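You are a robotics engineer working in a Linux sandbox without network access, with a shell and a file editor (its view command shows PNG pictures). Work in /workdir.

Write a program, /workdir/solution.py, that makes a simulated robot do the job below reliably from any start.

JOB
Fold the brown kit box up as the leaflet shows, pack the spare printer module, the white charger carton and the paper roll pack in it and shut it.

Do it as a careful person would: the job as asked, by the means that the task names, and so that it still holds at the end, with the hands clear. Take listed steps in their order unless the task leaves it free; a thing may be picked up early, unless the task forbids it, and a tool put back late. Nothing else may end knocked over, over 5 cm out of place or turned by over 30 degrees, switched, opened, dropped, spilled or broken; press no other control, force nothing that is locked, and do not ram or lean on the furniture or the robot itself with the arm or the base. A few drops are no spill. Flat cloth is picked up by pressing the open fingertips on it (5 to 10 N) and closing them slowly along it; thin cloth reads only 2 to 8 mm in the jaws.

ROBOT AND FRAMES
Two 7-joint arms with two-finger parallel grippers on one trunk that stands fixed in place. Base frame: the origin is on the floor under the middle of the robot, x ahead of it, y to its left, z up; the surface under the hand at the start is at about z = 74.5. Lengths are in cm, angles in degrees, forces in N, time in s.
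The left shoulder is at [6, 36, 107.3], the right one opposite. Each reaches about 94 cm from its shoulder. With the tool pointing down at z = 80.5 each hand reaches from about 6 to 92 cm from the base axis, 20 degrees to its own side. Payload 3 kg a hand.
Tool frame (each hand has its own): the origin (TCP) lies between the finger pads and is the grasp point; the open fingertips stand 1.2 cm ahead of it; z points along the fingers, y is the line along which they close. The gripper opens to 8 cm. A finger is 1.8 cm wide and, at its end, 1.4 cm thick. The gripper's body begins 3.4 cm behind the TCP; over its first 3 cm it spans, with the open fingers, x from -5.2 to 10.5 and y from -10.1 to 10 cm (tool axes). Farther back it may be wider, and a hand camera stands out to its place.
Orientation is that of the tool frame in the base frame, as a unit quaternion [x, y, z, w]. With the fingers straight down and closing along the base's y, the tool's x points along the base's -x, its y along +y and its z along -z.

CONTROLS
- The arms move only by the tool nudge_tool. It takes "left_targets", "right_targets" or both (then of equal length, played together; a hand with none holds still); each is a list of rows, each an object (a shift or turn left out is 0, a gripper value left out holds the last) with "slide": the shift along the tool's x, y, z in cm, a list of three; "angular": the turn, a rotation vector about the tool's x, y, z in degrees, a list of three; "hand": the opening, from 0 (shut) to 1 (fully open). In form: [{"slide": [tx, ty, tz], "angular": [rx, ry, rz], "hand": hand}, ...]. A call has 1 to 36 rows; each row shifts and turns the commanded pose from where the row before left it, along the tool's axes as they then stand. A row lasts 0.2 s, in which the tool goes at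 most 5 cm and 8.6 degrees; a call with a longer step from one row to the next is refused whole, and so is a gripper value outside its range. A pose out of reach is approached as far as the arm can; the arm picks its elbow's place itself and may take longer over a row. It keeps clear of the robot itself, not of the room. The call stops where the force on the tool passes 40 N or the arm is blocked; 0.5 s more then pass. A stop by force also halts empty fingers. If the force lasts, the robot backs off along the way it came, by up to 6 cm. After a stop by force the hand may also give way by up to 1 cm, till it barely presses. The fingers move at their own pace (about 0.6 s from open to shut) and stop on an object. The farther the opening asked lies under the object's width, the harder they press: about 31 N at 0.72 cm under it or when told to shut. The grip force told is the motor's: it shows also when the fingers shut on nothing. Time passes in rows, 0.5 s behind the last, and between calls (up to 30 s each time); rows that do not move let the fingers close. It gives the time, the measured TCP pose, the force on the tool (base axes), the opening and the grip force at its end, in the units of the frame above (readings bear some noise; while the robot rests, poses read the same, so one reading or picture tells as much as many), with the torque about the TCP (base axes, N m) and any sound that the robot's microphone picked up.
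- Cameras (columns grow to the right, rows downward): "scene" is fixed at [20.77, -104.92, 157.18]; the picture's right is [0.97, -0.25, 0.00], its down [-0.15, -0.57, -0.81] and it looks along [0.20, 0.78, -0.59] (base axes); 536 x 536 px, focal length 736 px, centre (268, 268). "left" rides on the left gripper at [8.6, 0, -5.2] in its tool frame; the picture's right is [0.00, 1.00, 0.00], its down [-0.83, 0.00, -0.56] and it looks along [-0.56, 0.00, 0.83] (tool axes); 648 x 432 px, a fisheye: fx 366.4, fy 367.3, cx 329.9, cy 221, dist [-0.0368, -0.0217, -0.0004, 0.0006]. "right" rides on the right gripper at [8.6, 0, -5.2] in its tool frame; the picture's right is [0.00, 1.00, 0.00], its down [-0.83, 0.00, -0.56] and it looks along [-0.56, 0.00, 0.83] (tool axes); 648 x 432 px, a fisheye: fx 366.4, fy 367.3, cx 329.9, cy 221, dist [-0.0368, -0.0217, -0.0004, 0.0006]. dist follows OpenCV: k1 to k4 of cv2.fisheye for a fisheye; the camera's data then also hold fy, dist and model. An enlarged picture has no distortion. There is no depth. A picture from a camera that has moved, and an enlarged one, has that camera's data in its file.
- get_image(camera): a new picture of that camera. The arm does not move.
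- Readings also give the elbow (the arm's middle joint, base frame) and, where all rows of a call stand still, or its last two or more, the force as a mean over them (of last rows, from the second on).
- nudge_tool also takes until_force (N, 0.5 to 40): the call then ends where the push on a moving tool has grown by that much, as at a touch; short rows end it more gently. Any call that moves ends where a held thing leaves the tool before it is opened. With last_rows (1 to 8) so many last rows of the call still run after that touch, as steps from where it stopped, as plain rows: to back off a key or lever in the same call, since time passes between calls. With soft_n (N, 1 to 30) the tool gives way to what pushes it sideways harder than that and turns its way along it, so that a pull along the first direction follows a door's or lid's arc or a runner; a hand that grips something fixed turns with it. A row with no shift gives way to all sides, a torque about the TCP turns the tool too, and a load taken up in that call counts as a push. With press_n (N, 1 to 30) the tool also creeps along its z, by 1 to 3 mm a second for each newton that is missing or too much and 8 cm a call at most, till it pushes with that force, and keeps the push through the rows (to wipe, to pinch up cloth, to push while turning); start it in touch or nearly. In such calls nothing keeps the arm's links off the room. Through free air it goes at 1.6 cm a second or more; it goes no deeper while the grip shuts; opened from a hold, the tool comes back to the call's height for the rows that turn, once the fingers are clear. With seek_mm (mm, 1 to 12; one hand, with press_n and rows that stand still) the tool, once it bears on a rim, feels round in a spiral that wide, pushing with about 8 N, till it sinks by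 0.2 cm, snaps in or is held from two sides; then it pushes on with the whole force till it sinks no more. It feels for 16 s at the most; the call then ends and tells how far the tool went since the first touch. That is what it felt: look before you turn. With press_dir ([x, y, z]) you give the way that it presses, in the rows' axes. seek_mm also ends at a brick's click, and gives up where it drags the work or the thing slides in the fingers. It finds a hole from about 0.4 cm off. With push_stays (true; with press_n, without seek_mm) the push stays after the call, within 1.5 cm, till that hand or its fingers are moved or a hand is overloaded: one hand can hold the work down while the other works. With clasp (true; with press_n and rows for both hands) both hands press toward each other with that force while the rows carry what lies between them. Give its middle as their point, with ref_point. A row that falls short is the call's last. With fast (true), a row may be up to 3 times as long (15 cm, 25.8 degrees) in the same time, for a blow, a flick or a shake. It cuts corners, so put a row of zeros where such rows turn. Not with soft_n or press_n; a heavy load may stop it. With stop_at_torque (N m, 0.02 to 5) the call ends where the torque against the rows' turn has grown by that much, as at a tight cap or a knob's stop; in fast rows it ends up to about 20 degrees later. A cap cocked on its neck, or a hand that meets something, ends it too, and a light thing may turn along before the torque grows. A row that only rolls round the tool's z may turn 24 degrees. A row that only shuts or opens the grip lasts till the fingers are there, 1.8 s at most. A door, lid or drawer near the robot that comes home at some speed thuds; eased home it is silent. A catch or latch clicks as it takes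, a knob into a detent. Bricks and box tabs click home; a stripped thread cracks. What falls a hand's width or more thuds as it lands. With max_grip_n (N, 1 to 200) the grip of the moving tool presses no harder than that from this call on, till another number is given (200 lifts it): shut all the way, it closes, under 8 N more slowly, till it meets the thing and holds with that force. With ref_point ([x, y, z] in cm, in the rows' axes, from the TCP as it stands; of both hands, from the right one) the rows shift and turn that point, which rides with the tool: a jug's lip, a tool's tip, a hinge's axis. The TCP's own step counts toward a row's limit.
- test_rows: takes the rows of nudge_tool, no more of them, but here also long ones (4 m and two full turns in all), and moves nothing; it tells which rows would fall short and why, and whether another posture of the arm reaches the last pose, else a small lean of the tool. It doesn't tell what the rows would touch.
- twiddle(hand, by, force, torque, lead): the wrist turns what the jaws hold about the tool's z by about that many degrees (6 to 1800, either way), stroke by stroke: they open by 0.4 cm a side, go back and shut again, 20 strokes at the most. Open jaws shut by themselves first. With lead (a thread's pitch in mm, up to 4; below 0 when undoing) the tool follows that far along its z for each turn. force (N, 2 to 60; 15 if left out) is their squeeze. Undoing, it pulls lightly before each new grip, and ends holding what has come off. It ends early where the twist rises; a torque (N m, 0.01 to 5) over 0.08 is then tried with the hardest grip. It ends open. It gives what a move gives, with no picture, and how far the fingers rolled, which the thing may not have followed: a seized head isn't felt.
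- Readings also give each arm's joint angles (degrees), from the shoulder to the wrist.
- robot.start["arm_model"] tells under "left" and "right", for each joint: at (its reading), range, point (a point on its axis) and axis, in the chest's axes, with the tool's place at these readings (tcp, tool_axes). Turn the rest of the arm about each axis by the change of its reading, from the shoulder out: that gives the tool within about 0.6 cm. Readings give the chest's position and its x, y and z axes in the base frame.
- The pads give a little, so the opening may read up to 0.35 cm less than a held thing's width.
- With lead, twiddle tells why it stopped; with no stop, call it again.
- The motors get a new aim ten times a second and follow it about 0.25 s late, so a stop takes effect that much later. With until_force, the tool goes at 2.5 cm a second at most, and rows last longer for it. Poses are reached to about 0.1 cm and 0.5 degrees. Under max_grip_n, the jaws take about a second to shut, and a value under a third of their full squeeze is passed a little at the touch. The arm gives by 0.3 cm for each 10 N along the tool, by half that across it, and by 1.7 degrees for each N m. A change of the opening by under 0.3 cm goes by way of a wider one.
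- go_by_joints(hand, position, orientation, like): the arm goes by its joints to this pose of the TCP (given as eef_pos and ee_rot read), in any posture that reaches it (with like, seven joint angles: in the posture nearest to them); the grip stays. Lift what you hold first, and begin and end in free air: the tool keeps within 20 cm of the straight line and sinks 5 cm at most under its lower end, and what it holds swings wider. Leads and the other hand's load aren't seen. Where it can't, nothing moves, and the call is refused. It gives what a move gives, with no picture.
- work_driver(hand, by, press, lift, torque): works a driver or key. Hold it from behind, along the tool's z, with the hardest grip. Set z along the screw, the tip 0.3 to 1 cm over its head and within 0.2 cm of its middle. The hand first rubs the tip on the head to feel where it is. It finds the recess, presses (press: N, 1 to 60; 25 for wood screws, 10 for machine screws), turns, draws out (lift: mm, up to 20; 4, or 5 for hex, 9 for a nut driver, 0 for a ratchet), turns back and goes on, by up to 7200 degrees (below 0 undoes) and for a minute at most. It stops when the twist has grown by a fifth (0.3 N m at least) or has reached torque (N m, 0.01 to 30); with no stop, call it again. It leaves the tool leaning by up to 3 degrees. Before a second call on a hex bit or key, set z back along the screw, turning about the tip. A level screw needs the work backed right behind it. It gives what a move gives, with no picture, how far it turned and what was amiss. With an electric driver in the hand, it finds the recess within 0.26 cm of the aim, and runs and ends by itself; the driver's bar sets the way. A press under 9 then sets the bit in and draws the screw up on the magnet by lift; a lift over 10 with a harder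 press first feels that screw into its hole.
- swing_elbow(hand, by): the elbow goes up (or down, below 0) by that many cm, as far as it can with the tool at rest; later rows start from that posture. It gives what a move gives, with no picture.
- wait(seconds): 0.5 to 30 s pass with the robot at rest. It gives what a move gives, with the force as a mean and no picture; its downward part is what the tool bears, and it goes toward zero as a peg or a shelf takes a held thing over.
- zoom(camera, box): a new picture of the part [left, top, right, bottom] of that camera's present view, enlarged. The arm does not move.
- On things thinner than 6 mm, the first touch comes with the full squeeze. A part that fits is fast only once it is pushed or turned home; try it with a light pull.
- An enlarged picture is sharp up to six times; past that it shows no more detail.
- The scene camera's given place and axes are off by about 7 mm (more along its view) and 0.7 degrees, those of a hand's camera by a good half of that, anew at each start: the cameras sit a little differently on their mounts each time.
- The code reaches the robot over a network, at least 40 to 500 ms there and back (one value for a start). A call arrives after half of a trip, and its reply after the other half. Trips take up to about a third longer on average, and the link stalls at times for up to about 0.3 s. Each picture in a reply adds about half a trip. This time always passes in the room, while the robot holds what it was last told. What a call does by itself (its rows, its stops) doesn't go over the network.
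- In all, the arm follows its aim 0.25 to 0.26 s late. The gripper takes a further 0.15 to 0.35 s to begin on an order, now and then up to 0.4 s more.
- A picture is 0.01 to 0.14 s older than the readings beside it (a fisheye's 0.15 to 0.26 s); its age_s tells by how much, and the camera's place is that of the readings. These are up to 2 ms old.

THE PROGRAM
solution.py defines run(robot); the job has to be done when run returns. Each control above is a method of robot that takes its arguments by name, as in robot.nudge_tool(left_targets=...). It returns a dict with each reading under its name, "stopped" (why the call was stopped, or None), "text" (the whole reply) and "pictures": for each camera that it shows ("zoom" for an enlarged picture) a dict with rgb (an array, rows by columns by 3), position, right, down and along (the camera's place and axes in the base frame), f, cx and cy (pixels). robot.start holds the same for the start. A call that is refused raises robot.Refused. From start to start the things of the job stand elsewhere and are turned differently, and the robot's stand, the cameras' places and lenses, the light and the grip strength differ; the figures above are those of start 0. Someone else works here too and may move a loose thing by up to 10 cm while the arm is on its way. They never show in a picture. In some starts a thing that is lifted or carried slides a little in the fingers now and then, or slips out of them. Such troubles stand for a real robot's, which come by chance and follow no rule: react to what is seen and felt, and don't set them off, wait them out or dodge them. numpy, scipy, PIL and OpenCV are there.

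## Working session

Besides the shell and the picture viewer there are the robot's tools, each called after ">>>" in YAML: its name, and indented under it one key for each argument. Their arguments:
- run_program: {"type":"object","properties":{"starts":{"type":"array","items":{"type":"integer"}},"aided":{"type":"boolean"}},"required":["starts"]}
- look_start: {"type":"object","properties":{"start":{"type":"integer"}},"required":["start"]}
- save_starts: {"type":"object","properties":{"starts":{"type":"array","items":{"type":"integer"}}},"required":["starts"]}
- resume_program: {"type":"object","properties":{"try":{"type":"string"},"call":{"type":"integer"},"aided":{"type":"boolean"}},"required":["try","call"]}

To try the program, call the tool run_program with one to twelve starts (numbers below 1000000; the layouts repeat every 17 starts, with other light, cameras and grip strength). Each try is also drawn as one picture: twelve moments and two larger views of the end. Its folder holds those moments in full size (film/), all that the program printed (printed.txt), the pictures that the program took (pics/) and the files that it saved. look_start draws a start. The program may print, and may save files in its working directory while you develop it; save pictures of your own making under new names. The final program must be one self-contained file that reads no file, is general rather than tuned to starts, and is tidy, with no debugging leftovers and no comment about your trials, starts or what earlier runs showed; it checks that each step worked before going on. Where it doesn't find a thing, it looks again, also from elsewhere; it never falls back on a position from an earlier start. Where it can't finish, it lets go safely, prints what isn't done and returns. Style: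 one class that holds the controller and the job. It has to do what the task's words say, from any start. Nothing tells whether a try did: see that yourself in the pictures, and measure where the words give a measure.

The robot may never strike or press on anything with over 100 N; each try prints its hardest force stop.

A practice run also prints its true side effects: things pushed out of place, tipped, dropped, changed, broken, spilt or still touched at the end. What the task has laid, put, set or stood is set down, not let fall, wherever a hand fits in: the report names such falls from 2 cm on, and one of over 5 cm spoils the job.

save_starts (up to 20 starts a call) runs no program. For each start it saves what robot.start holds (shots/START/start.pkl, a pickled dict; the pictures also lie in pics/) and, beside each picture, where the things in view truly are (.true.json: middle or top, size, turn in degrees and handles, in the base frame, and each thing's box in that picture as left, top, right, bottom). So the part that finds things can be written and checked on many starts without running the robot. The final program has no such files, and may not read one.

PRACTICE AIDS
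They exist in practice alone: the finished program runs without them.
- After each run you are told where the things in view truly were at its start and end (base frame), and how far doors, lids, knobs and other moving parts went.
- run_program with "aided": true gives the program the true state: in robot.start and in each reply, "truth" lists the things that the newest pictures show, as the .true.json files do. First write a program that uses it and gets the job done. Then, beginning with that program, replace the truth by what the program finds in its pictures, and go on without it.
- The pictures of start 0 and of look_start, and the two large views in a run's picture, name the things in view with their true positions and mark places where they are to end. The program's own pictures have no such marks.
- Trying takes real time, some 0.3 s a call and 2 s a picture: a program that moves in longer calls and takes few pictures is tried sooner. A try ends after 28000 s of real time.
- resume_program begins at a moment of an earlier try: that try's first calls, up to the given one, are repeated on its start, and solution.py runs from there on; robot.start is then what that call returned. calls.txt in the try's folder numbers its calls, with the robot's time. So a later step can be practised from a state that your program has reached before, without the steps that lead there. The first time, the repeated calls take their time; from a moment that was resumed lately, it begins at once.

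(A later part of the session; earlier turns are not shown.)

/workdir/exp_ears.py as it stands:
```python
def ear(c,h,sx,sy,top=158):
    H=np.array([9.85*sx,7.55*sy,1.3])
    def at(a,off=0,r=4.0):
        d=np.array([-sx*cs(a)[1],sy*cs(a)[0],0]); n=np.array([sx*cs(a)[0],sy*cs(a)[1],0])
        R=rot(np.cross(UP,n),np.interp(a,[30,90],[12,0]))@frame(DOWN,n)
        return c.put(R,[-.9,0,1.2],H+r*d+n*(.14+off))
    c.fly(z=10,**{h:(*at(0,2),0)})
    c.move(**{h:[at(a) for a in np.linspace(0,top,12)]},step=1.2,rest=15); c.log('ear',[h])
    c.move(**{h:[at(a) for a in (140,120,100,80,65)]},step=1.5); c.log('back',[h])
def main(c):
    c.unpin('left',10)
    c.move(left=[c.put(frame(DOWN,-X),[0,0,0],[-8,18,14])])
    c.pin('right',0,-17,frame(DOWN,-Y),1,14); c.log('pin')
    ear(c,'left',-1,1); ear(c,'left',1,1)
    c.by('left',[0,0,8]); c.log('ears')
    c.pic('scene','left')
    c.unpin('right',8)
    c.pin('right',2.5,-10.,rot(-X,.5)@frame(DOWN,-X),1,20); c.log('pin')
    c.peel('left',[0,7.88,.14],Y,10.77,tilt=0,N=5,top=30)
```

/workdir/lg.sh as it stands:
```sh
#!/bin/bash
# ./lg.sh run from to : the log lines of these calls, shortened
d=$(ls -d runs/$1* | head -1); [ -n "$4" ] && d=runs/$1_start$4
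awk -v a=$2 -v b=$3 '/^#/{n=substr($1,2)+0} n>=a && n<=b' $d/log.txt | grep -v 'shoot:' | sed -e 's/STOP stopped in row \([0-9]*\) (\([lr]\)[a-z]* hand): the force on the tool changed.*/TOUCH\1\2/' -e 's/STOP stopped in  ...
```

```bash
cd /workdir && W=330 ./lg.sh 062 42 60 | cut -c1-150;  W=330 ./lg.sh 062 82 150 | sed -e 's/<attempt:[0-9]*//' -e 's/rbe=[-0-9]* //' | grep -v -e 'peel:' -e 'pin:' -e touch_down
```

```text
#42 82 drag:820<slide:790 l[-11.07 15.66 2.41] F[-0.2 0.1 -0.7] o0.02 r[10.63 -29.44 2.16] F[-0.1 -0.3 0.3] o0.0 box[-0. -0. 0.1] -0 
#43 83 lead:814<<genexpr>:821 l[-11. 15.79 1.7] F[0.2 1.1 0.] o0.02 r[10.98 -29.45 1.78] F[-0.1 0. 0.2] o0.0 box[-0. -0. 0.1] -0 
#44 84 lead:814<<genexpr>:821 l[-11.01 15.76 1.41] F[0.4 0.2 0.3] o0.02 r[11.06 -29.49 1.49] F[-0.4 -1.1 -0.3] o0.0 box[-0. -0. 0.1] -0 
#45 85 lead:814<<genexpr>:821 l[-10.42 15.14 1.43] F[0.4 -0.3 -0.7] o0.02 r[10.45 -28.9 1.35] F[-0. 0.4 0.1] o0.0 box[-0. -0. 0.1] -0 
#46 88 lead:814<<genexpr>:824 l[-10.44 15.22 1.37] F[-0.5 0.4 0.4] o0.02 r[10.5 -28.93 1.44] F[-0.2 -0. 0.] o0.0 box[0. -0.6 0.2] 1 
#47 90 lead:814<<genexpr>:824 l[-10.47 15.15 1.53] F[-0.8 -1.2 3.4] o0.02 r[10.53 -28.96 1.44] F[0.5 -0.5 0.4] o0.0 box[-0.4 -0.8 0.2] 2 
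#48 93 lead:814<<genexpr>:824 l[-10.59 15.14 1.53] F[-3.4 -1.3 4.7] o0.02 r[10.5 -28.95 1.41] F[0.4 -1.2 0.] o0.0 box[-0.8 -0.9 0.2] 2 
#49 94 lead:814<<genexpr>:824 l[-11.35 12.43 1.54] F[-1.5 0.9 4.3] o0.02 r[13.41 -29.72 1.41] F[-0.8 0. 0.4] o0.0 box[-0.4 -2.7 0.2] 8 TOUCH2l
#50 96 drag:825<slide:790 l[-11.34 12.23 2.33] F[-0. -0.3 -0.6] o0.02 r[13.46 -29.75 2.35] F[0.4 -0.6 0.3] o0.0 box[-0.4 -2.7 0.2] 8 
#51 100 look:607<look_at_box:615 l[1.88 41.83 26.06] F[-0.1 0.6 -0.1] o0.02 r[2.43 -6.87 29.06] F[0. -0.1 0.2] o7.99 box[-0.4 -2.7 0.2] 8 
 locate True [42.14 -14.43 7.66] share 0.96 
#53 104 drag:820<slide:790 l[-11.08 15.55 2.53] F[0.8 -0.3 -0.9] o0.02 r[10.53 -29.5 2.42] F[0.1 0.3 0.1] o0.0 box[-0.1 -0.2 0.2] 0 
#54 105 lead:814<<genexpr>:821 l[-10.97 15.79 1.67] F[0.3 0.4 -0.3] o0.02 r[10.98 -29.32 1.64] F[0.4 -0.6 -0.6] o0.0 box[-0.1 -0.2 0.2] 0 
#55 106 lead:814<<genexpr>:821 l[-10.98 15.77 1.43] F[1. -0.6 0.] o0.02 r[10.98 -29.32 1.43] F[-0.6 -0.6 -0.2] o0.0 box[-0.1 -0.2 0.2] 0 
#56 107 lead:814<<genexpr>:821 l[-10.44 15.28 1.37] F[0.6 0.1 0.2] o0.02 r[10.33 -28.7 1.33] F[0.3 -0.2 0.] o0.0 box[-0.1 -0.2 0.2] 0 
#57 110 lead:814<<genexpr>:824 l[-10.37 15.32 1.35] F[-0.4 -0.5 0.8] o0.02 r[10.43 -28.73 1.42] F[0.7 -1.1 0.3] o0.0 box[0. -0.4 0.1] 1 
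#58 112 lead:814<<genexpr>:824 l[-10.46 15.34 1.35] F[-0.1 0.1 0.] o0.02 r[10.32 -28.73 1.33] F[0.1 0. 0.5] o0.0 box[-0.1 -0.3 0.1] 1 
#59 114 drag:825<slide:790 l[-10.47 15.31 2.38] F[0.3 -1.1 -0.2] o0.02 r[10.33 -28.7 2.27] F[-0.3 0.1 0.9] o0.0 box[-0.1 -0.3 0.2] 1 
#60 117 look:607<look_at_box:615 l[-1.4 40.27 25.77] F[0.1 0.7 0.1] o0.02 r[1.83 -6.68 29.06] F[-0.1 0.5 0.4] o8.02 box[-0.1 -0.3 0.2] 1 
 locate True [42.17 -10.05 -5.13] share 0.93 ns=92 nbe=-29 nfe=-22
 #82 the near side [0.07 0.15 -0.13] 92 | rfe=-22 rs=91
== fold the far side at 82
#83 172 carry:1019<slide:792 r[5.09 -37.66 26.] F[0.3 -0.8 -0.1] o8.02 box[-0.1 -0.2 0.1] 0 rfe=-22 rs=91
#84 176 carry:1020<slide:792 l[-9.61 -0.01 3.71] F[-0.6 0.4 0.] o3.62 box[-0.1 -0.2 0.1] 0 rfe=-22 rs=91
#85 177 carry:1020<slide:792 l[-9.65 0.06 3.27] F[1.2 0.4 -0.6] o3.62 box[-0.1 -0.2 0.1] 0 rfe=-22 rs=91
#86 179 grip:255<carry:1022 l[-9.64 0.07 3.28] F[-0.1 0. 0.1] o0.26 box[0. -0.1 0.2] 0 rfe=-22 rs=90
#87 181 carry:1028<slide:792 l[-9.8 0.19 3.37] F[-0.1 -0.3 -0.2] o0.26 box[-0.2 -0. 0.2] 0 rfe=-22 rs=90
#88 184 look:607<look_at_box:615 r[2.32 -12.6 29.09] F[0.1 0.5 0.2] o8.02 box[-0.1 -0. 0.2] 0 rfe=-22 rs=90
 locate True [41.93 -15.95 -8.04] share 1.00 ns=90 nbe=-29 nfe=-22
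#90 186 grip:255<release:1012 l[-9.71 0.14 3.38] F[0. -0.2 -0.1] o3.18 box[-0.1 -0.1 0.1] 0 rfe=-22 rs=90
#91 187 slide:794<fold_side:875 l[-9.56 0.26 10.6] F[-0.2 0.2 -0.5] o3.18 box[-0.1 -0.1 0.1] 0 rfe=-22 rs=90
#92 193 fold_side:884 l[-5.92 5.44 12.05] F[-0.1 -0.8 -0.9] o3.18 r[16.88 -10.91 12.22] F[0.9 0.7 -0.3] o8.02 box[-0.1 -0.1 0.1] 0 rfe=-22 rs=90
#105 221 fold_side:891 r[7.34 -5.47 2.96] F[1. -1.4 17.2] o1.97 box[-0.1 -0.2 0.1] 0 lbe=-44 lfe=-45 ls=151 rfe=-22 rs=90
#106 226 fold_side:891 r[7.32 -5.46 2.9] F[0.1 -0.2 13.8] o1.96 box[-0.1 -0.2 0.1] 0 lbe=-48 lfe=-49 ls=152 rfe=-22 rs=90
#107 228 fold_side:893 r[12.26 -5.54 5.47] F[-0.7 0.3 0.] o2.06 box[-0.1 -0.3 0.1] 0 lbe=-22 lfe=-24 ls=90 rfe=-22 rs=90
#108 230 fold_side:894 r[14.16 -10.85 13.42] F[-0.2 -0.9 0.4] o2.06 box[-0.1 -0.3 0.1] 0 lbe=-22 lfe=-24 ls=90 rfe=-22 rs=90
#110 237 look:607<look_at_box:615 l[-4.26 45.59 26.08] F[0.1 0.2 -0.1] o4.78 r[2.03 -6.44 29.11] F[-0.2 0.1 -0.1] o7.97 box[-0.1 -0.2 0.1] 0 lbe=-22 lfe=-24 ls=90 rfe=-22 rs=90
#111 239 untwist:296<look:608 
 locate True [41.91 -15.93 -8.4] share 0.85 ns=90 nbe=-29 nfe=-24 fs=90 fbe=-21 ffe=-25
 #112 the far side [0.11 0.17 -0.4] 90 | lbe=-22 lfe=-24 ls=90 rfe=-22 rs=90
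== fold the front ears at 112
#113 242 fold_front_ears:908 l[-8.1 17.9 14.53] F[0.3 -0.7 -0.3] o4.78 box[-0.1 -0.2 0.1] 0 lbe=-22 lfe=-24 ls=90 rfe=-22 rs=90
#118 254 swing_ear:902<fold_front_ears:917 l[-14.86 11.83 3.04] F[0.8 -0.5 -0.4] o0.0 box[-0.1 -0.2 0.1] 0 lbe=-22 lfe=-24 ls=90 rfe=-22 rs=90
#119 255 swing_ear:902<fold_front_ears:917 l[-15.19 11.58 2.56] F[0.6 -0. -0.2] o0.0 box[-0.1 -0.2 0.1] 0 lbe=-22 lfe=-24 ls=90 rfe=-22 rs=90
#120 263 swing_ear:903<fold_front_ears:917 l[-7.18 4.13 2.7] F[0.6 -0.1 0.1] o0.0 box[-0.1 -0.2 0.1] 0 lbe=-22 lfe=-24 ls=90 rfe=155 rs=84
#121 264 swing_ear:903<fold_front_ears:917 l[-7.18 4.13 2.7] F[0.6 -0. 0.2] o0.0 box[-0.1 -0.2 0.1] 0 lbe=-22 lfe=-24 ls=90 rfe=155 rs=84
#122 267 swing_ear:904<fold_front_ears:917 l[-7.04 10.47 2.53] F[1. -0.4 0.2] o0.0 box[-0.1 -0.2 0.1] 0 lbe=-22 lfe=-24 ls=90 rfe=88 rs=84
#123 268 fold_front_ears:918 l[-6.98 10.55 8.07] F[0.6 -0.5 -0.8] o0.0 box[-0.1 -0.2 0.1] 0 lbe=-22 lfe=-24 ls=90 rfe=88 rs=84
#124 270 fold_front_ears:919 l[-12.01 4.96 5.04] F[-0.4 -1.2 0.4] o0.0 box[-0.1 -0.2 0.1] 0 lbe=-22 lfe=-24 ls=90 rfe=88 rs=84
#125 272 fold_front_ears:921 l[-10.6 4.95 5.11] F[0.3 0.6 -0.7] o0.0 box[0. -0.2 0.1] 0 lbe=-22 lfe=-24 ls=90 rfe=88 rs=91 TOUCH7l
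#126 274 fold_front_ears:922 l[-12.1 4.9 5.1] F[0. 0.6 -0.7] o0.0 box[0. -0.2 0.2] 0 lbe=-22 lfe=-24 ls=90 rfe=88 rs=91
#127 275 swing_ear:902<fold_front_ears:917 l[-12.02 4.8 9.17] F[-0.2 -1. 0.5] o0.0 box[0. -0.2 0.1] 0 lbe=-22 lfe=-24 ls=90 rfe=88 rs=91 !!left hand OOR: row 2 (row 2: the arm would meet the other arm; short by 1.1 cm and 0.0 degrees)
#130 282 let_go:328<recover:1226 l[-4.63 45.74 26.18] F[0.2 -0.5 -0.1] o0.0 r[6.78 -31.32 25.91] F[-0. -0.1 -0.4] o7.97 box[0. -0.2 0.2] 0 lbe=-22 lfe=-24 ls=90 rfe=88 rs=91
#131 285 look:607<look_at_box:615 l[-4.56 45.78 25.97] F[-0.2 -0.1 0.] o0.0 r[2.14 -6.5 28.94] F[-0.2 0.4 0.4] o7.97 box[0. -0.2 0.2] 0 lbe=-22 lfe=-24 ls=90 rfe=88 rs=91
 locate True [41.96 -15.94 -8.52] share 0.87 ns=92 nbe=-29 nfe=90 fs=90 fbe=-21 ffe=1
#133 288 fold_front_ears:908 l[-8.23 17.64 14.32] F[0.1 -0.9 -0.3] o0.0 box[-0. -0.2 0.2] 1 lbe=-22 lfe=-24 ls=90 rfe=88 rs=91
#138 300 swing_ear:902<fold_front_ears:917 l[-15.06 11.59 3.13] F[-0.3 -0.3 0.3] o0.0 box[-0. -0.2 0.1] 1 lbe=-22 lfe=-24 ls=90 rfe=88 rs=91
#139 301 swing_ear:902<fold_front_ears:917 l[-14.98 11.79 2.45] F[-0.4 0.2 0.2] o0.0 box[-0. -0.2 0.2] 1 lbe=-22 lfe=-24 ls=90 rfe=88 rs=91
#140 308 swing_ear:903<fold_front_ears:917 l[-7.03 4.54 2.53] F[0.5 -0.1 0.3] o0.0 box[-0. -0.2 0.1] 1 lbe=-22 lfe=-24 ls=90 rfe=152 rs=84
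#141 310 swing_ear:903<fold_front_ears:917 l[-7.03 4.54 2.53] F[0.2 -0. 0.2] o0.0 box[-0. -0.2 0.1] 1 lbe=-22 lfe=-24 ls=90 rfe=152 rs=84
#142 313 swing_ear:904<fold_front_ears:917 l[-6.72 10.69 2.53] F[0.7 0.2 0.2] o0.0 box[-0. -0.2 0.1] 1 lbe=-22 lfe=-24 ls=90 rfe=89 rs=84
#143 314 fold_front_ears:918 l[-6.74 10.82 8.04] F[-0.2 -0.8 0.7] o0.0 box[-0. -0.2 0.2] 1 lbe=-22 lfe=-24 ls=90 rfe=89 rs=84
#144 317 fold_front_ears:919 l[-11.84 5.09 5.19] F[0.5 -0.3 1.1] o0.0 box[-0. -0.2 0.1] 1 lbe=-22 lfe=-24 ls=90 rfe=89 rs=84
#145 318 fold_front_ears:921 l[-10.62 5.27 5.1] F[0.7 0.1 -0.2] o0.0 box[-0. -0.2 0.2] 1 lbe=-22 lfe=-24 ls=90 rfe=89 rs=92 TOUCH6l
#146 320 fold_front_ears:922 l[-12.11 5.18 5.06] F[-0.4 -0.1 0.9] o0.0 box[-0. -0.2 0.2] 1 lbe=-22 lfe=-24 ls=90 rfe=89 rs=91
#147 325 swing_ear:902<fold_front_ears:917 l[15.13 11.28 4.25] F[-10.4 -5.8 18.] o0.0 box[-0. -0.2 0.2] 1 lbe=-22 lfe=-24 ls=90 rfe=89 rs=91
#148 327 swing_ear:902<fold_front_ears:917 l[15.27 11.43 3.61] F[0.1 1.1 -0.1] o1.38 box[-0. -0.2 0.2] 1 lbe=-22 lfe=-24 ls=90 rfe=89 rs=91 FORCESTOP4l
```

```bash
cd /workdir && W=330 ./lg.sh 062 149 305 | sed -e 's/<attempt:[0-9]*//' -e 's/ [lr]be=[-0-9]*//g' -e 's/ box\[-*0\.[012]* -*0\.[0-3]* 0\.[12]\] -*[01]//' | grep -v -e 'pin:' -e touch_down | awk '/^#(15[0-9]|16[0-6])/{next}1'; grep -n "pin(\|hold(" steps_ok_055.py exp_ears.py | head -20
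```

```text
 locate True [41.98 -15.95 -8.5] share 0.88 ns=92 nbe=-29 nfe=89 fs=90 fbe=-21 ffe=1
#167 373 fold_front_ears:921 l[-10.57 5.03 4.85] F[0.6 -0. -0.4] o0.0 lfe=-24 ls=90 rfe=92 rs=92 TOUCH7l
#168 374 fold_front_ears:922 l[-12.03 5.08 4.87] F[-1. -0.9 -0.5] o0.0 lfe=-24 ls=90 rfe=92 rs=91
#169 380 swing_ear:902<fold_front_ears:917 l[15.15 11.22 3.6] F[-6.8 -2.5 13.3] o0.0 lfe=-24 ls=89 rfe=92 rs=91
#170 381 swing_ear:902<fold_front_ears:917 l[14.86 11.39 2.92] F[-6.8 -5. 14.5] o0.0 lfe=-24 ls=89 rfe=92 rs=91
#171 389 swing_ear:903<fold_front_ears:917 l[6.9 4.59 2.34] F[-0.5 0.1 0.2] o0.0 lfe=150 ls=82 rfe=92 rs=91
#172 390 swing_ear:903<fold_front_ears:917 l[6.9 4.59 2.34] F[-0.5 0.1 0.2] o0.0 lfe=150 ls=82 rfe=92 rs=91
#173 393 swing_ear:904<fold_front_ears:917 l[6.58 10.92 2.19] F[0.6 -0.4 0.4] o0.0 lfe=85 ls=82 rfe=92 rs=91
#174 394 fold_front_ears:918 l[6.98 11.07 7.58] F[-0.3 0.1 0.5] o0.0 lfe=85 ls=82 rfe=92 rs=91
#175 397 fold_front_ears:919 l[11.85 5.49 4.71] F[0.6 -0.4 0.1] o0.0 lfe=85 ls=82 rfe=92 rs=91
#176 398 fold_front_ears:921 l[10.66 5.4 4.66] F[0.2 0.6 -0.5] o0.0 lfe=85 ls=92 rfe=92 rs=91 TOUCH6l
#177 400 fold_front_ears:922 l[12.16 5.33 4.61] F[0.8 -0.4 -0.3] o0.0 lfe=85 ls=90 rfe=92 rs=91
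#178 401 fold_front_ears:924 l[12.5 5.67 12.74] F[0. 0. 0.2] o0.0 lfe=85 ls=90 rfe=92 rs=91
#180 408 look:607<look_at_box:615 l[-3.87 46.7 25.3] F[-0.3 -0. 0.] o0.0 r[2.12 -6.78 29.16] F[0.4 0.3 0.2] o7.98 lfe=85 ls=90 rfe=92 rs=91
#181 410 untwist:296<look:608 
 locate True [42.04 -15.92 -8.58] share 0.88 ns=92 nbe=-28 nfe=90 fs=91 fbe=-21 ffe=89
 #182 the front ears [0.04 0.18 0.42] 90 89 | lfe=85 ls=90 rfe=92 rs=91
== fold and lock the front wall at 182
#187 422 peel:847<fold_front_wall:947 l[-0.03 20.18 2.3] F[-1. -0.2 0.] o1.99 lfe=85 ls=90 rfe=92 rs=91
#188 423 peel:847<fold_front_wall:947 l[-0.02 20.19 1.98] F[0.5 -0.8 0.4] o1.99 lfe=85 ls=90 rfe=92 rs=91
#189 424 peel:848<fold_front_wall:947 l[0.02 20.16 1.65] F[0.4 0.3 0.4] o1.99 lfe=85 ls=90 rfe=92 rs=91
#190 426 peel:850<fold_front_wall:947 l[-0.06 20.26 1.41] F[-0.3 0.5 -0.2] o1.99 lfe=85 ls=90 rfe=92 rs=91
#191 428 peel:851<fold_front_wall:947 l[-0.02 19.4 1.41] F[0.1 0.3 -0.3] o1.99 lfe=85 ls=90 rfe=92 rs=91 TOUCH8l
#192 429 peel:856<fold_front_wall:947 l[-0. 19.35 1.37] F[-1.2 4. 2.4] o1.97 lfe=85 ls=90 rfe=92 rs=91
#193 431 peel:862<fold_front_wall:947 l[-0.27 19.34 1.61] F[0.1 2.5 0.3] o1.98 fw=2 lfe=85 ls=90 rfe=92 rs=91 wt=1
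#194 433 peel:869<fold_front_wall:947 l[-0.15 17.98 6.11] F[-0.3 2.6 -0.2] o1.99 fw=20 iw=8 lfe=85 ls=90 rfe=92 rs=91 wt=9
#195 438 fold_front_wall:948 l[-0.09 5.41 6.86] F[0.3 0. 0.1] o1.99 fw=3 lfe=85 ls=90 rfe=92 rs=91 wt=-1
#196 441 fold_front_wall:951 l[-0.21 15.04 8.23] F[-0.7 -0.6 -0.8] o1.99 fw=3 lfe=85 ls=90 rfe=92 rs=91 wt=-1
#197 442 fold_front_wall:953 l[0.03 16.83 13.06] F[-0.4 0. -0.4] o1.99 fw=3 lfe=85 ls=90 rfe=92 rs=91 wt=-1
#198 446 fold_front_wall:955 l[-3.55 18.1 8.46] F[-0.4 0. -0.4] o4.32 fw=3 lfe=85 ls=90 rfe=92 rs=91 wt=-1
#199 446 fold_front_wall:955 l[-3.22 17.9 7.54] F[0.1 -0.1 -1.2] o4.32 fw=3 lfe=85 ls=90 rfe=92 rs=91 wt=-1
#200 453 fold_front_wall:956 l[-3.16 5.96 2.27] F[-0.2 0.3 0.4] o4.32 fw=3 lfe=85 ls=90 rfe=92 rs=91 wt=-1
#201 454 fold_front_wall:960 l[-3.1 6.49 2.25] F[0.2 -0. 0.] o3.21 fw=3 lfe=85 ls=90 rfe=92 rs=91 wt=-1
#202 456 fold_front_wall:960 l[-3.19 6.98 2.23] F[-0.1 0. 0.3] o2.17 fw=3 lfe=85 ls=90 rfe=92 rs=91 wt=-1
#203 458 fold_front_wall:960 l[-3.15 7.45 2.25] F[0.2 0.1 0.1] o1.4 fw=3 lfe=85 ls=90 rfe=92 rs=91 wt=-1
#204 460 fold_front_wall:961 l[-3.19 7.54 2.26] F[-0.3 -2. 0.1] o0.22 fw=3 lfe=85 ls=90 rfe=89 rs=91 wt=-1
#205 462 grip:255<fold_front_wall:969 l[-3.22 7.55 2.27] F[-0.2 -0.4 0.1] o3.25 fw=3 lfe=85 ls=90 rfe=89 rs=91 wt=-1
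#206 463 fold_front_wall:970 l[-3.26 7.58 10.4] F[-0.3 0.4 -0.9] o3.25 fw=3 lfe=85 ls=90 rfe=89 rs=91 wt=-1
#208 468 look:607<look_at_box:615 l[-4.91 45.4 25.96] F[-0.1 0.6 0.1] o3.25 r[2.06 -6.85 29.02] F[-0.3 -0.2 -0.2] o7.98 fw=3 lfe=85 ls=90 rfe=89 rs=91 wt=-1
 locate True [42.12 -15.91 -8.64] share 0.79 fw=10 wt=85 iw=95 ns=92 nbe=-28 nfe=92 fs=91 fbe=-21 ffe=89
#214 480 peel:847<fold_front_wall:947 l[0.06 20.37 2.37] F[0. 0.6 0.] o2.07 fw=3 lfe=85 ls=90 rfe=89 rs=91 wt=-1
#215 481 peel:847<fold_front_wall:947 l[0.05 20.1 1.92] F[0. -0.1 0.2] o2.07 fw=3 lfe=85 ls=90 rfe=89 rs=91 wt=-1
#216 482 peel:848<fold_front_wall:947 l[0.05 20.08 1.63] F[-0.6 0.4 0.2] o2.07 fw=3 lfe=85 ls=90 rfe=89 rs=91 wt=-1
#217 483 peel:850<fold_front_wall:947 l[0.18 20.1 1.45] F[0.5 -0.4 -0.2] o2.07 fw=3 lfe=85 ls=90 rfe=89 rs=91 wt=-1
#218 485 peel:851<fold_front_wall:947 l[0.13 19.39 1.51] F[1.2 1.5 0.1] o2.07 fw=3 lfe=85 ls=90 rfe=89 rs=91 wt=-1 TOUCH7l
#219 487 peel:853<fold_front_wall:947 l[0.1 20.16 1.46] F[-0. 0.7 0.3] o2.07 fw=3 lfe=85 ls=90 rfe=89 rs=91 wt=-1
#220 488 peel:850<fold_front_wall:947 l[0.11 20.14 1.39] F[1.2 0.2 0.] o2.07 fw=3 lfe=85 ls=90 rfe=89 rs=91 wt=-1
#221 490 peel:851<fold_front_wall:947 l[0.15 19.4 1.48] F[0.5 0.8 0.5] o2.05 fw=3 lfe=85 ls=90 rfe=89 rs=91 wt=-1 TOUCH8l
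#222 491 peel:853<fold_front_wall:947 l[0.11 20.13 1.43] F[-0.1 0.1 0.5] o2.05 fw=3 lfe=85 ls=90 rfe=89 rs=91 wt=-1
#223 492 peel:850<fold_front_wall:947 l[0.08 20.12 1.36] F[-0.2 -0. -1.] o2.05 fw=3 lfe=85 ls=90 rfe=89 rs=91 wt=-1
#224 494 peel:851<fold_front_wall:947 l[0.09 19.41 1.35] F[0.2 2. -0.8] o2.05 fw=3 lfe=85 ls=90 rfe=89 rs=91 wt=-1 TOUCH8l
#225 495 peel:856<fold_front_wall:947 l[0.09 19.36 1.33] F[-0.6 3.9 0.1] o2.04 fw=3 lfe=85 ls=90 rfe=89 rs=91 wt=-1
#226 497 peel:862<fold_front_wall:947 l[-0.11 19.32 1.64] F[1.7 4.3 0.5] o2.04 fw=6 lfe=85 ls=90 rfe=89 rs=91
#227 500 peel:869<fold_front_wall:947 l[-0.01 17.84 6.13] F[-1. 2.7 0.9] o2.05 fw=22 iw=7 lfe=85 ls=90 rfe=89 rs=91 wt=8
#228 505 fold_front_wall:948 l[-0.04 5.38 7.36] F[-0.1 -0.1 -0.] o2.05 fw=4 lfe=85 ls=90 rfe=89 rs=91
#229 507 fold_front_wall:951 l[0.12 15.09 8.24] F[-0.2 1. -0.7] o2.05 fw=4 lfe=85 ls=90 rfe=89 rs=91
#230 508 fold_front_wall:953 l[0.02 17.02 13.26] F[0.2 0.2 0.] o2.05 fw=4 lfe=85 ls=90 rfe=89 rs=91
#231 512 fold_front_wall:955 l[-3.17 17.9 8.59] F[-0.5 -0.2 0.] o4.33 fw=4 lfe=85 ls=90 rfe=89 rs=91
#232 513 fold_front_wall:955 l[-3.38 18.1 7.54] F[-0.4 -0.7 -0.7] o4.33 fw=4 lfe=85 ls=90 rfe=89 rs=91
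#233 519 fold_front_wall:956 l[-3.32 6.2 2.33] F[0.1 -1.5 0.] o4.33 fw=4 lfe=85 ls=90 rfe=89 rs=91
#234 521 fold_front_wall:960 l[-3.38 6.77 2.21] F[0.1 -0. 0.1] o3.25 fw=4 lfe=85 ls=90 rfe=89 rs=91
#235 522 fold_front_wall:960 l[-3.29 7.25 2.25] F[-0. -0.3 0.2] o2.25 fw=4 lfe=85 ls=90 rfe=89 rs=91
#236 524 fold_front_wall:960 l[-3.4 7.65 2.29] F[-0.3 -0.1 0.3] o1.44 fw=4 lfe=85 ls=90 rfe=89 rs=91
#237 526 fold_front_wall:961 l[-3.39 7.67 2.23] F[-2.2 -1.4 0.7] o0.26 fw=4 lfe=85 ls=90 rfe=88 rs=91
#238 528 grip:255<fold_front_wall:969 l[-3.31 7.67 2.24] F[-0.2 -0.3 0.] o3.16 fw=4 lfe=85 ls=90 rfe=87 rs=91
#239 530 fold_front_wall:970 l[-3.35 7.84 10.11] F[0.5 0.8 0.] o3.16 fw=4 lfe=85 ls=90 rfe=87 rs=91
#241 534 look:607<look_at_box:615 l[-5.28 45.85 25.81] F[-0.1 0.6 0.5] o3.16 r[1.98 -6.72 28.81] F[0.1 -0.2 -0.2] o8.02 fw=4 lfe=85 ls=90 rfe=87 rs=91
#242 536 untwist:296<look:608 
 locate True [42.13 -15.86 -8.65] share 0.77 fw=10 wt=85 iw=95 ns=92 nbe=-28 nfe=92 fs=90 fbe=-21 ffe=89
#248 548 peel:847<fold_front_wall:947 l[0.24 20.35 2.72] F[-1.2 0.8 -0.1] o1.97 fw=4 lfe=85 ls=90 rfe=87 rs=91
#249 549 peel:847<fold_front_wall:947 l[0.04 20.07 1.76] F[-0.7 -0.9 -0.8] o1.97 fw=4 lfe=85 ls=90 rfe=87 rs=91
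#250 550 peel:848<fold_front_wall:947 l[0. 20.1 1.66] F[0.6 -0.2 -0.1] o1.97 fw=4 lfe=85 ls=90 rfe=87 rs=91
#251 552 peel:850<fold_front_wall:947 l[0.01 20.1 1.31] F[-0.7 -0.6 0.4] o1.97 fw=4 lfe=85 ls=90 rfe=87 rs=91
#252 554 peel:851<fold_front_wall:947 l[-0.15 19.36 1.28] F[1.5 1. -0.1] o1.97 fw=4 lfe=85 ls=90 rfe=87 rs=91 TOUCH7l
#253 555 peel:856<fold_front_wall:947 l[-0.14 19.32 1.27] F[-0.5 3.5 0.5] o1.95 fw=4 lfe=85 ls=90 rfe=87 rs=91
#254 557 peel:862<fold_front_wall:947 l[-0.3 19.26 1.55] F[0.7 2.9 -0.1] o1.95 fw=7 lfe=85 ls=90 rfe=87 rs=91
#255 559 peel:869<fold_front_wall:947 l[-0.22 17.73 6.01] F[-1.2 2.7 -0.8] o1.98 fw=24 iw=7 lfe=85 ls=90 rfe=87 rs=91 wt=8
#256 564 fold_front_wall:948 l[-0.19 5.4 7.02] F[-0.9 4.2 8.] o1.98 fw=91 iw=9 lfe=92 ls=88 rfe=93 rs=90 wt=76
#257 567 fold_front_wall:951 l[-0.13 14.99 7.71] F[0.1 0.7 -0.1] o1.98 fw=47 iw=2 lfe=86 ls=88 rfe=92 rs=90 wt=38
#258 568 fold_front_wall:953 l[-0.07 17.13 12.81] F[-0.3 1. 0.] o1.98 fw=47 iw=2 lfe=86 ls=88 rfe=92 rs=90 wt=38
#259 572 fold_front_wall:955 l[-3.43 18.19 7.98] F[0.5 -0.7 0.] o4.26 fw=47 iw=2 lfe=86 ls=88 rfe=92 rs=90 wt=38
#260 572 fold_front_wall:955 l[-3.29 17.8 7.61] F[0.3 -0.3 0.4] o4.26 fw=47 iw=2 lfe=86 ls=88 rfe=92 rs=90 wt=38
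#261 579 fold_front_wall:956 l[-3.34 6.03 2.56] F[-0.1 0.2 4.8] o4.23 fw=90 iw=44 lfe=90 ls=90 rfe=91 rs=90 wt=98
#262 580 fold_front_wall:960 l[-3.39 6.4 2.33] F[0.7 -3.8 0.] o3.21 fw=90 iw=55 lfe=90 ls=90 rfe=90 rs=90 wt=98
#263 582 fold_front_wall:960 l[-3.41 6.75 2.34] F[1.8 -7.2 -0.] o2.38 fw=89 iw=67 lfe=90 ls=90 rfe=90 rs=90 wt=94
#264 583 fold_front_wall:960 l[-3.34 7.15 2.52] F[2.4 -6.5 1.7] o1.74 fw=89 iw=90 lfe=90 ls=90 rfe=90 rs=90 wt=78
#265 586 fold_front_wall:961 l[-3.33 7.51 2.61] F[-1. 0.1 5.] o0.89 fw=90 iw=109 lfe=90 ls=90 rfe=90 rs=90 wt=71
#266 587 fold_front_wall:965 l[-3.4 8.63 2.51] F[1.2 -6.6 -4.5] o3.01 fw=90 iw=100 lfe=90 ls=90 rfe=90 rs=90 wt=79 FORCESTOP3r
#269 594 let_go:328<recover:1226 l[-5.03 45.74 25.79] F[0.1 0.5 0.3] o3.01 r[6.79 -31.42 26.] F[0. -0. 0.1] o7.97 fw=90 iw=100 lfe=90 ls=90 rfe=90 rs=90 wt=79
#270 597 look:607<look_at_box:615 l[-5.08 45.65 26.05] F[0.4 -0.2 -0.] o3.01 r[1.99 -6.83 29.19] F[-0.3 0.5 0.1] o7.97 fw=90 iw=100 lfe=90 ls=90 rfe=90 rs=90 wt=79
#271 598 untwist:296<look:608 
 locate True [42.31 -15.42 -9.59] share 1.00 fw=91 wt=85 iw=95 ns=91 nbe=-28 nfe=92 fs=91 fbe=-21 ffe=89
#277 608 fold_front_wall:955 l[-3.31 17.77 8.49] F[-0.4 0.5 -0.4] o4.31 fw=90 iw=100 lfe=90 ls=90 rfe=90 rs=90 wt=79
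#278 610 fold_front_wall:955 l[-3.25 17.99 7.63] F[0.3 0.5 -0.3] o4.31 fw=90 iw=100 lfe=90 ls=90 rfe=90 rs=90 wt=79
#279 616 fold_front_wall:956 l[-3.33 6.08 2.39] F[0.3 0. 0.2] o4.31 fw=90 iw=100 lfe=90 ls=90 rfe=90 rs=90 wt=79
#280 618 fold_front_wall:960 l[-3.38 6.65 2.44] F[-0. 0.1 0.1] o3.22 fw=90 iw=100 lfe=90 ls=90 rfe=90 rs=90 wt=79
#281 619 fold_front_wall:960 l[-3.31 7.12 2.39] F[-0. 0.3 0.2] o2.17 fw=90 iw=100 lfe=90 ls=90 rfe=90 rs=90 wt=79
#282 621 fold_front_wall:960 l[-3.31 7.54 2.43] F[-0. 0.1 0.1] o1.42 fw=90 iw=100 lfe=90 ls=90 rfe=90 rs=90 wt=79
#283 623 fold_front_wall:961 l[-3.2 7.49 2.34] F[2.3 -2.9 0.1] o0.93 fw=90 iw=100 lfe=90 ls=90 rfe=90 rs=90 wt=80 !!heard: click, click
#284 625 grip:255<fold_front_wall:969 l[-3.3 7.63 2.37] F[0.8 -0.7 -0.4] o3.22 fw=90 iw=99 lfe=90 ls=90 rfe=90 rs=90 wt=80
#285 626 fold_front_wall:970 l[-3.4 7.31 10.31] F[-0.3 0.5 -0.8] o3.22 fw=90 iw=99 lfe=90 ls=90 rfe=90 rs=90 wt=80
#287 631 look:607<look_at_box:615 l[-6.06 44.9 26.] F[-0.3 0.7 0.4] o3.22 r[1.9 -6.65 29.3] F[0.1 -0.3 -0.] o7.99 fw=90 iw=99 lfe=90 ls=90 rfe=90 rs=90 wt=80
#288 633 untwist:296<look:608 
 locate True [42.33 -15.32 -9.68] share 1.00 fw=91 wt=85 iw=95 ns=91 nbe=-28 nfe=92 fs=90 fbe=-21 ffe=89
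 #289 and lock the front wall [0.03 0.18 0.32] 91 | fw=90 iw=99 lfe=90 ls=90 rfe=90 rs=90 wt=80
== fold the near back ear at 289
#294 645 swing_ear:902<fold_back_ear:989 l[-15.38 -11.29 4.44] F[-0.1 0.4 -0.2] o0.02 fw=90 iw=99 lfe=90 ls=90 rfe=90 rs=90 wt=80
#295 646 swing_ear:902<fold_back_ear:989 l[-15.23 -11.07 3.84] F[0.7 0.8 -0.7] o0.02 fw=90 iw=99 lfe=90 ls=90 rfe=90 rs=90 wt=80
#296 654 swing_ear:903<fold_back_ear:989 l[-6.32 -4.97 3.95] F[0.7 -0.3 0.3] o0.02 fw=90 iw=99 lfe=90 ls=90 rfe=90 rs=90 wt=80
#297 656 swing_ear:904<fold_back_ear:989 l[-7.24 -10.63 3.83] F[-0.2 0.4 -0.1] o0.02 fw=90 iw=99 lfe=90 ls=90 rfe=90 rs=90 wt=80
#298 657 fold_back_ear:990 l[-7.31 -10.61 7.71] F[1. -0.6 1.2] o0.02 fw=90 iw=99 lfe=90 ls=90 rfe=90 rs=90 wt=80 !!left hand OOR: row 2 (row 2: the arm would meet the other arm; short by 3.4 cm and 0.0 degrees)
#301 665 let_go:328<recover:1226 l[-5.89 45.04 25.82] F[-0.1 0.7 -0.1] o0.02 r[7.14 -32.1 26.08] F[0.1 0.1 -0.] o5.57 fw=90 iw=99 lfe=90 ls=90 rfe=90 rs=90 wt=80
#302 668 look:607<look_at_box:615 l[-5.96 44.87 25.94] F[-0.1 -0.3 -0.1] o0.02 r[1.97 -6.5 28.86] F[-0.2 0.3 0.] o7.97 fw=90 iw=99 lfe=90 ls=90 rfe=90 rs=90 wt=80
 locate True [42.38 -15.29 -9.69] share 1.00 fw=91 wt=85 iw=95 ns=92 nbe=36 nfe=92 fs=90 fbe=-21 ffe=89
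steps_ok_055.py:4:    c.pin(h,-5*sx,-dy*.8,RH,n=22); c.log('pin')
steps_ok_055.py:8:    c.by(w,[2*sx,dy,8]); c.unpin(h,10); c.log('free')
steps_ok_055.py:36:    c.pin('right',0,-17,frame(DOWN,-Y),1,14); c.log('pin')
steps_ok_055.py:39:    c.unpin('right',8)
steps_ok_055.py:45:    c.pin('right',4,-10.,rot(-X,.5)@frame(DOWN,-X),1,20); c.log('pin')
steps_ok_055.py:146:    c.move(left=[c.put(c.ori('left'),E,[-4,7.5,8]),(*c.put(R,E,[-4,7.65,7]),.2)],step=2,rest=1); c.hold('left',18); c.log('block')
steps_ok_055.py:156:    c.unpin('left',.5); c.by('left',[0,7,3]); c.log('left off')
exp_ears.py:11:    c.unpin('left',10)
exp_ears.py:13:    c.pin('right',0,-17,frame(DOWN,-Y),1,14); c.log('pin')
exp_ears.py:17:    c.unpin('right',8)
exp_ears.py:18:    c.pin('right',2.5,-10.,rot(-X,.5)@frame(DOWN,-X),1,20); c.log('pin')
```

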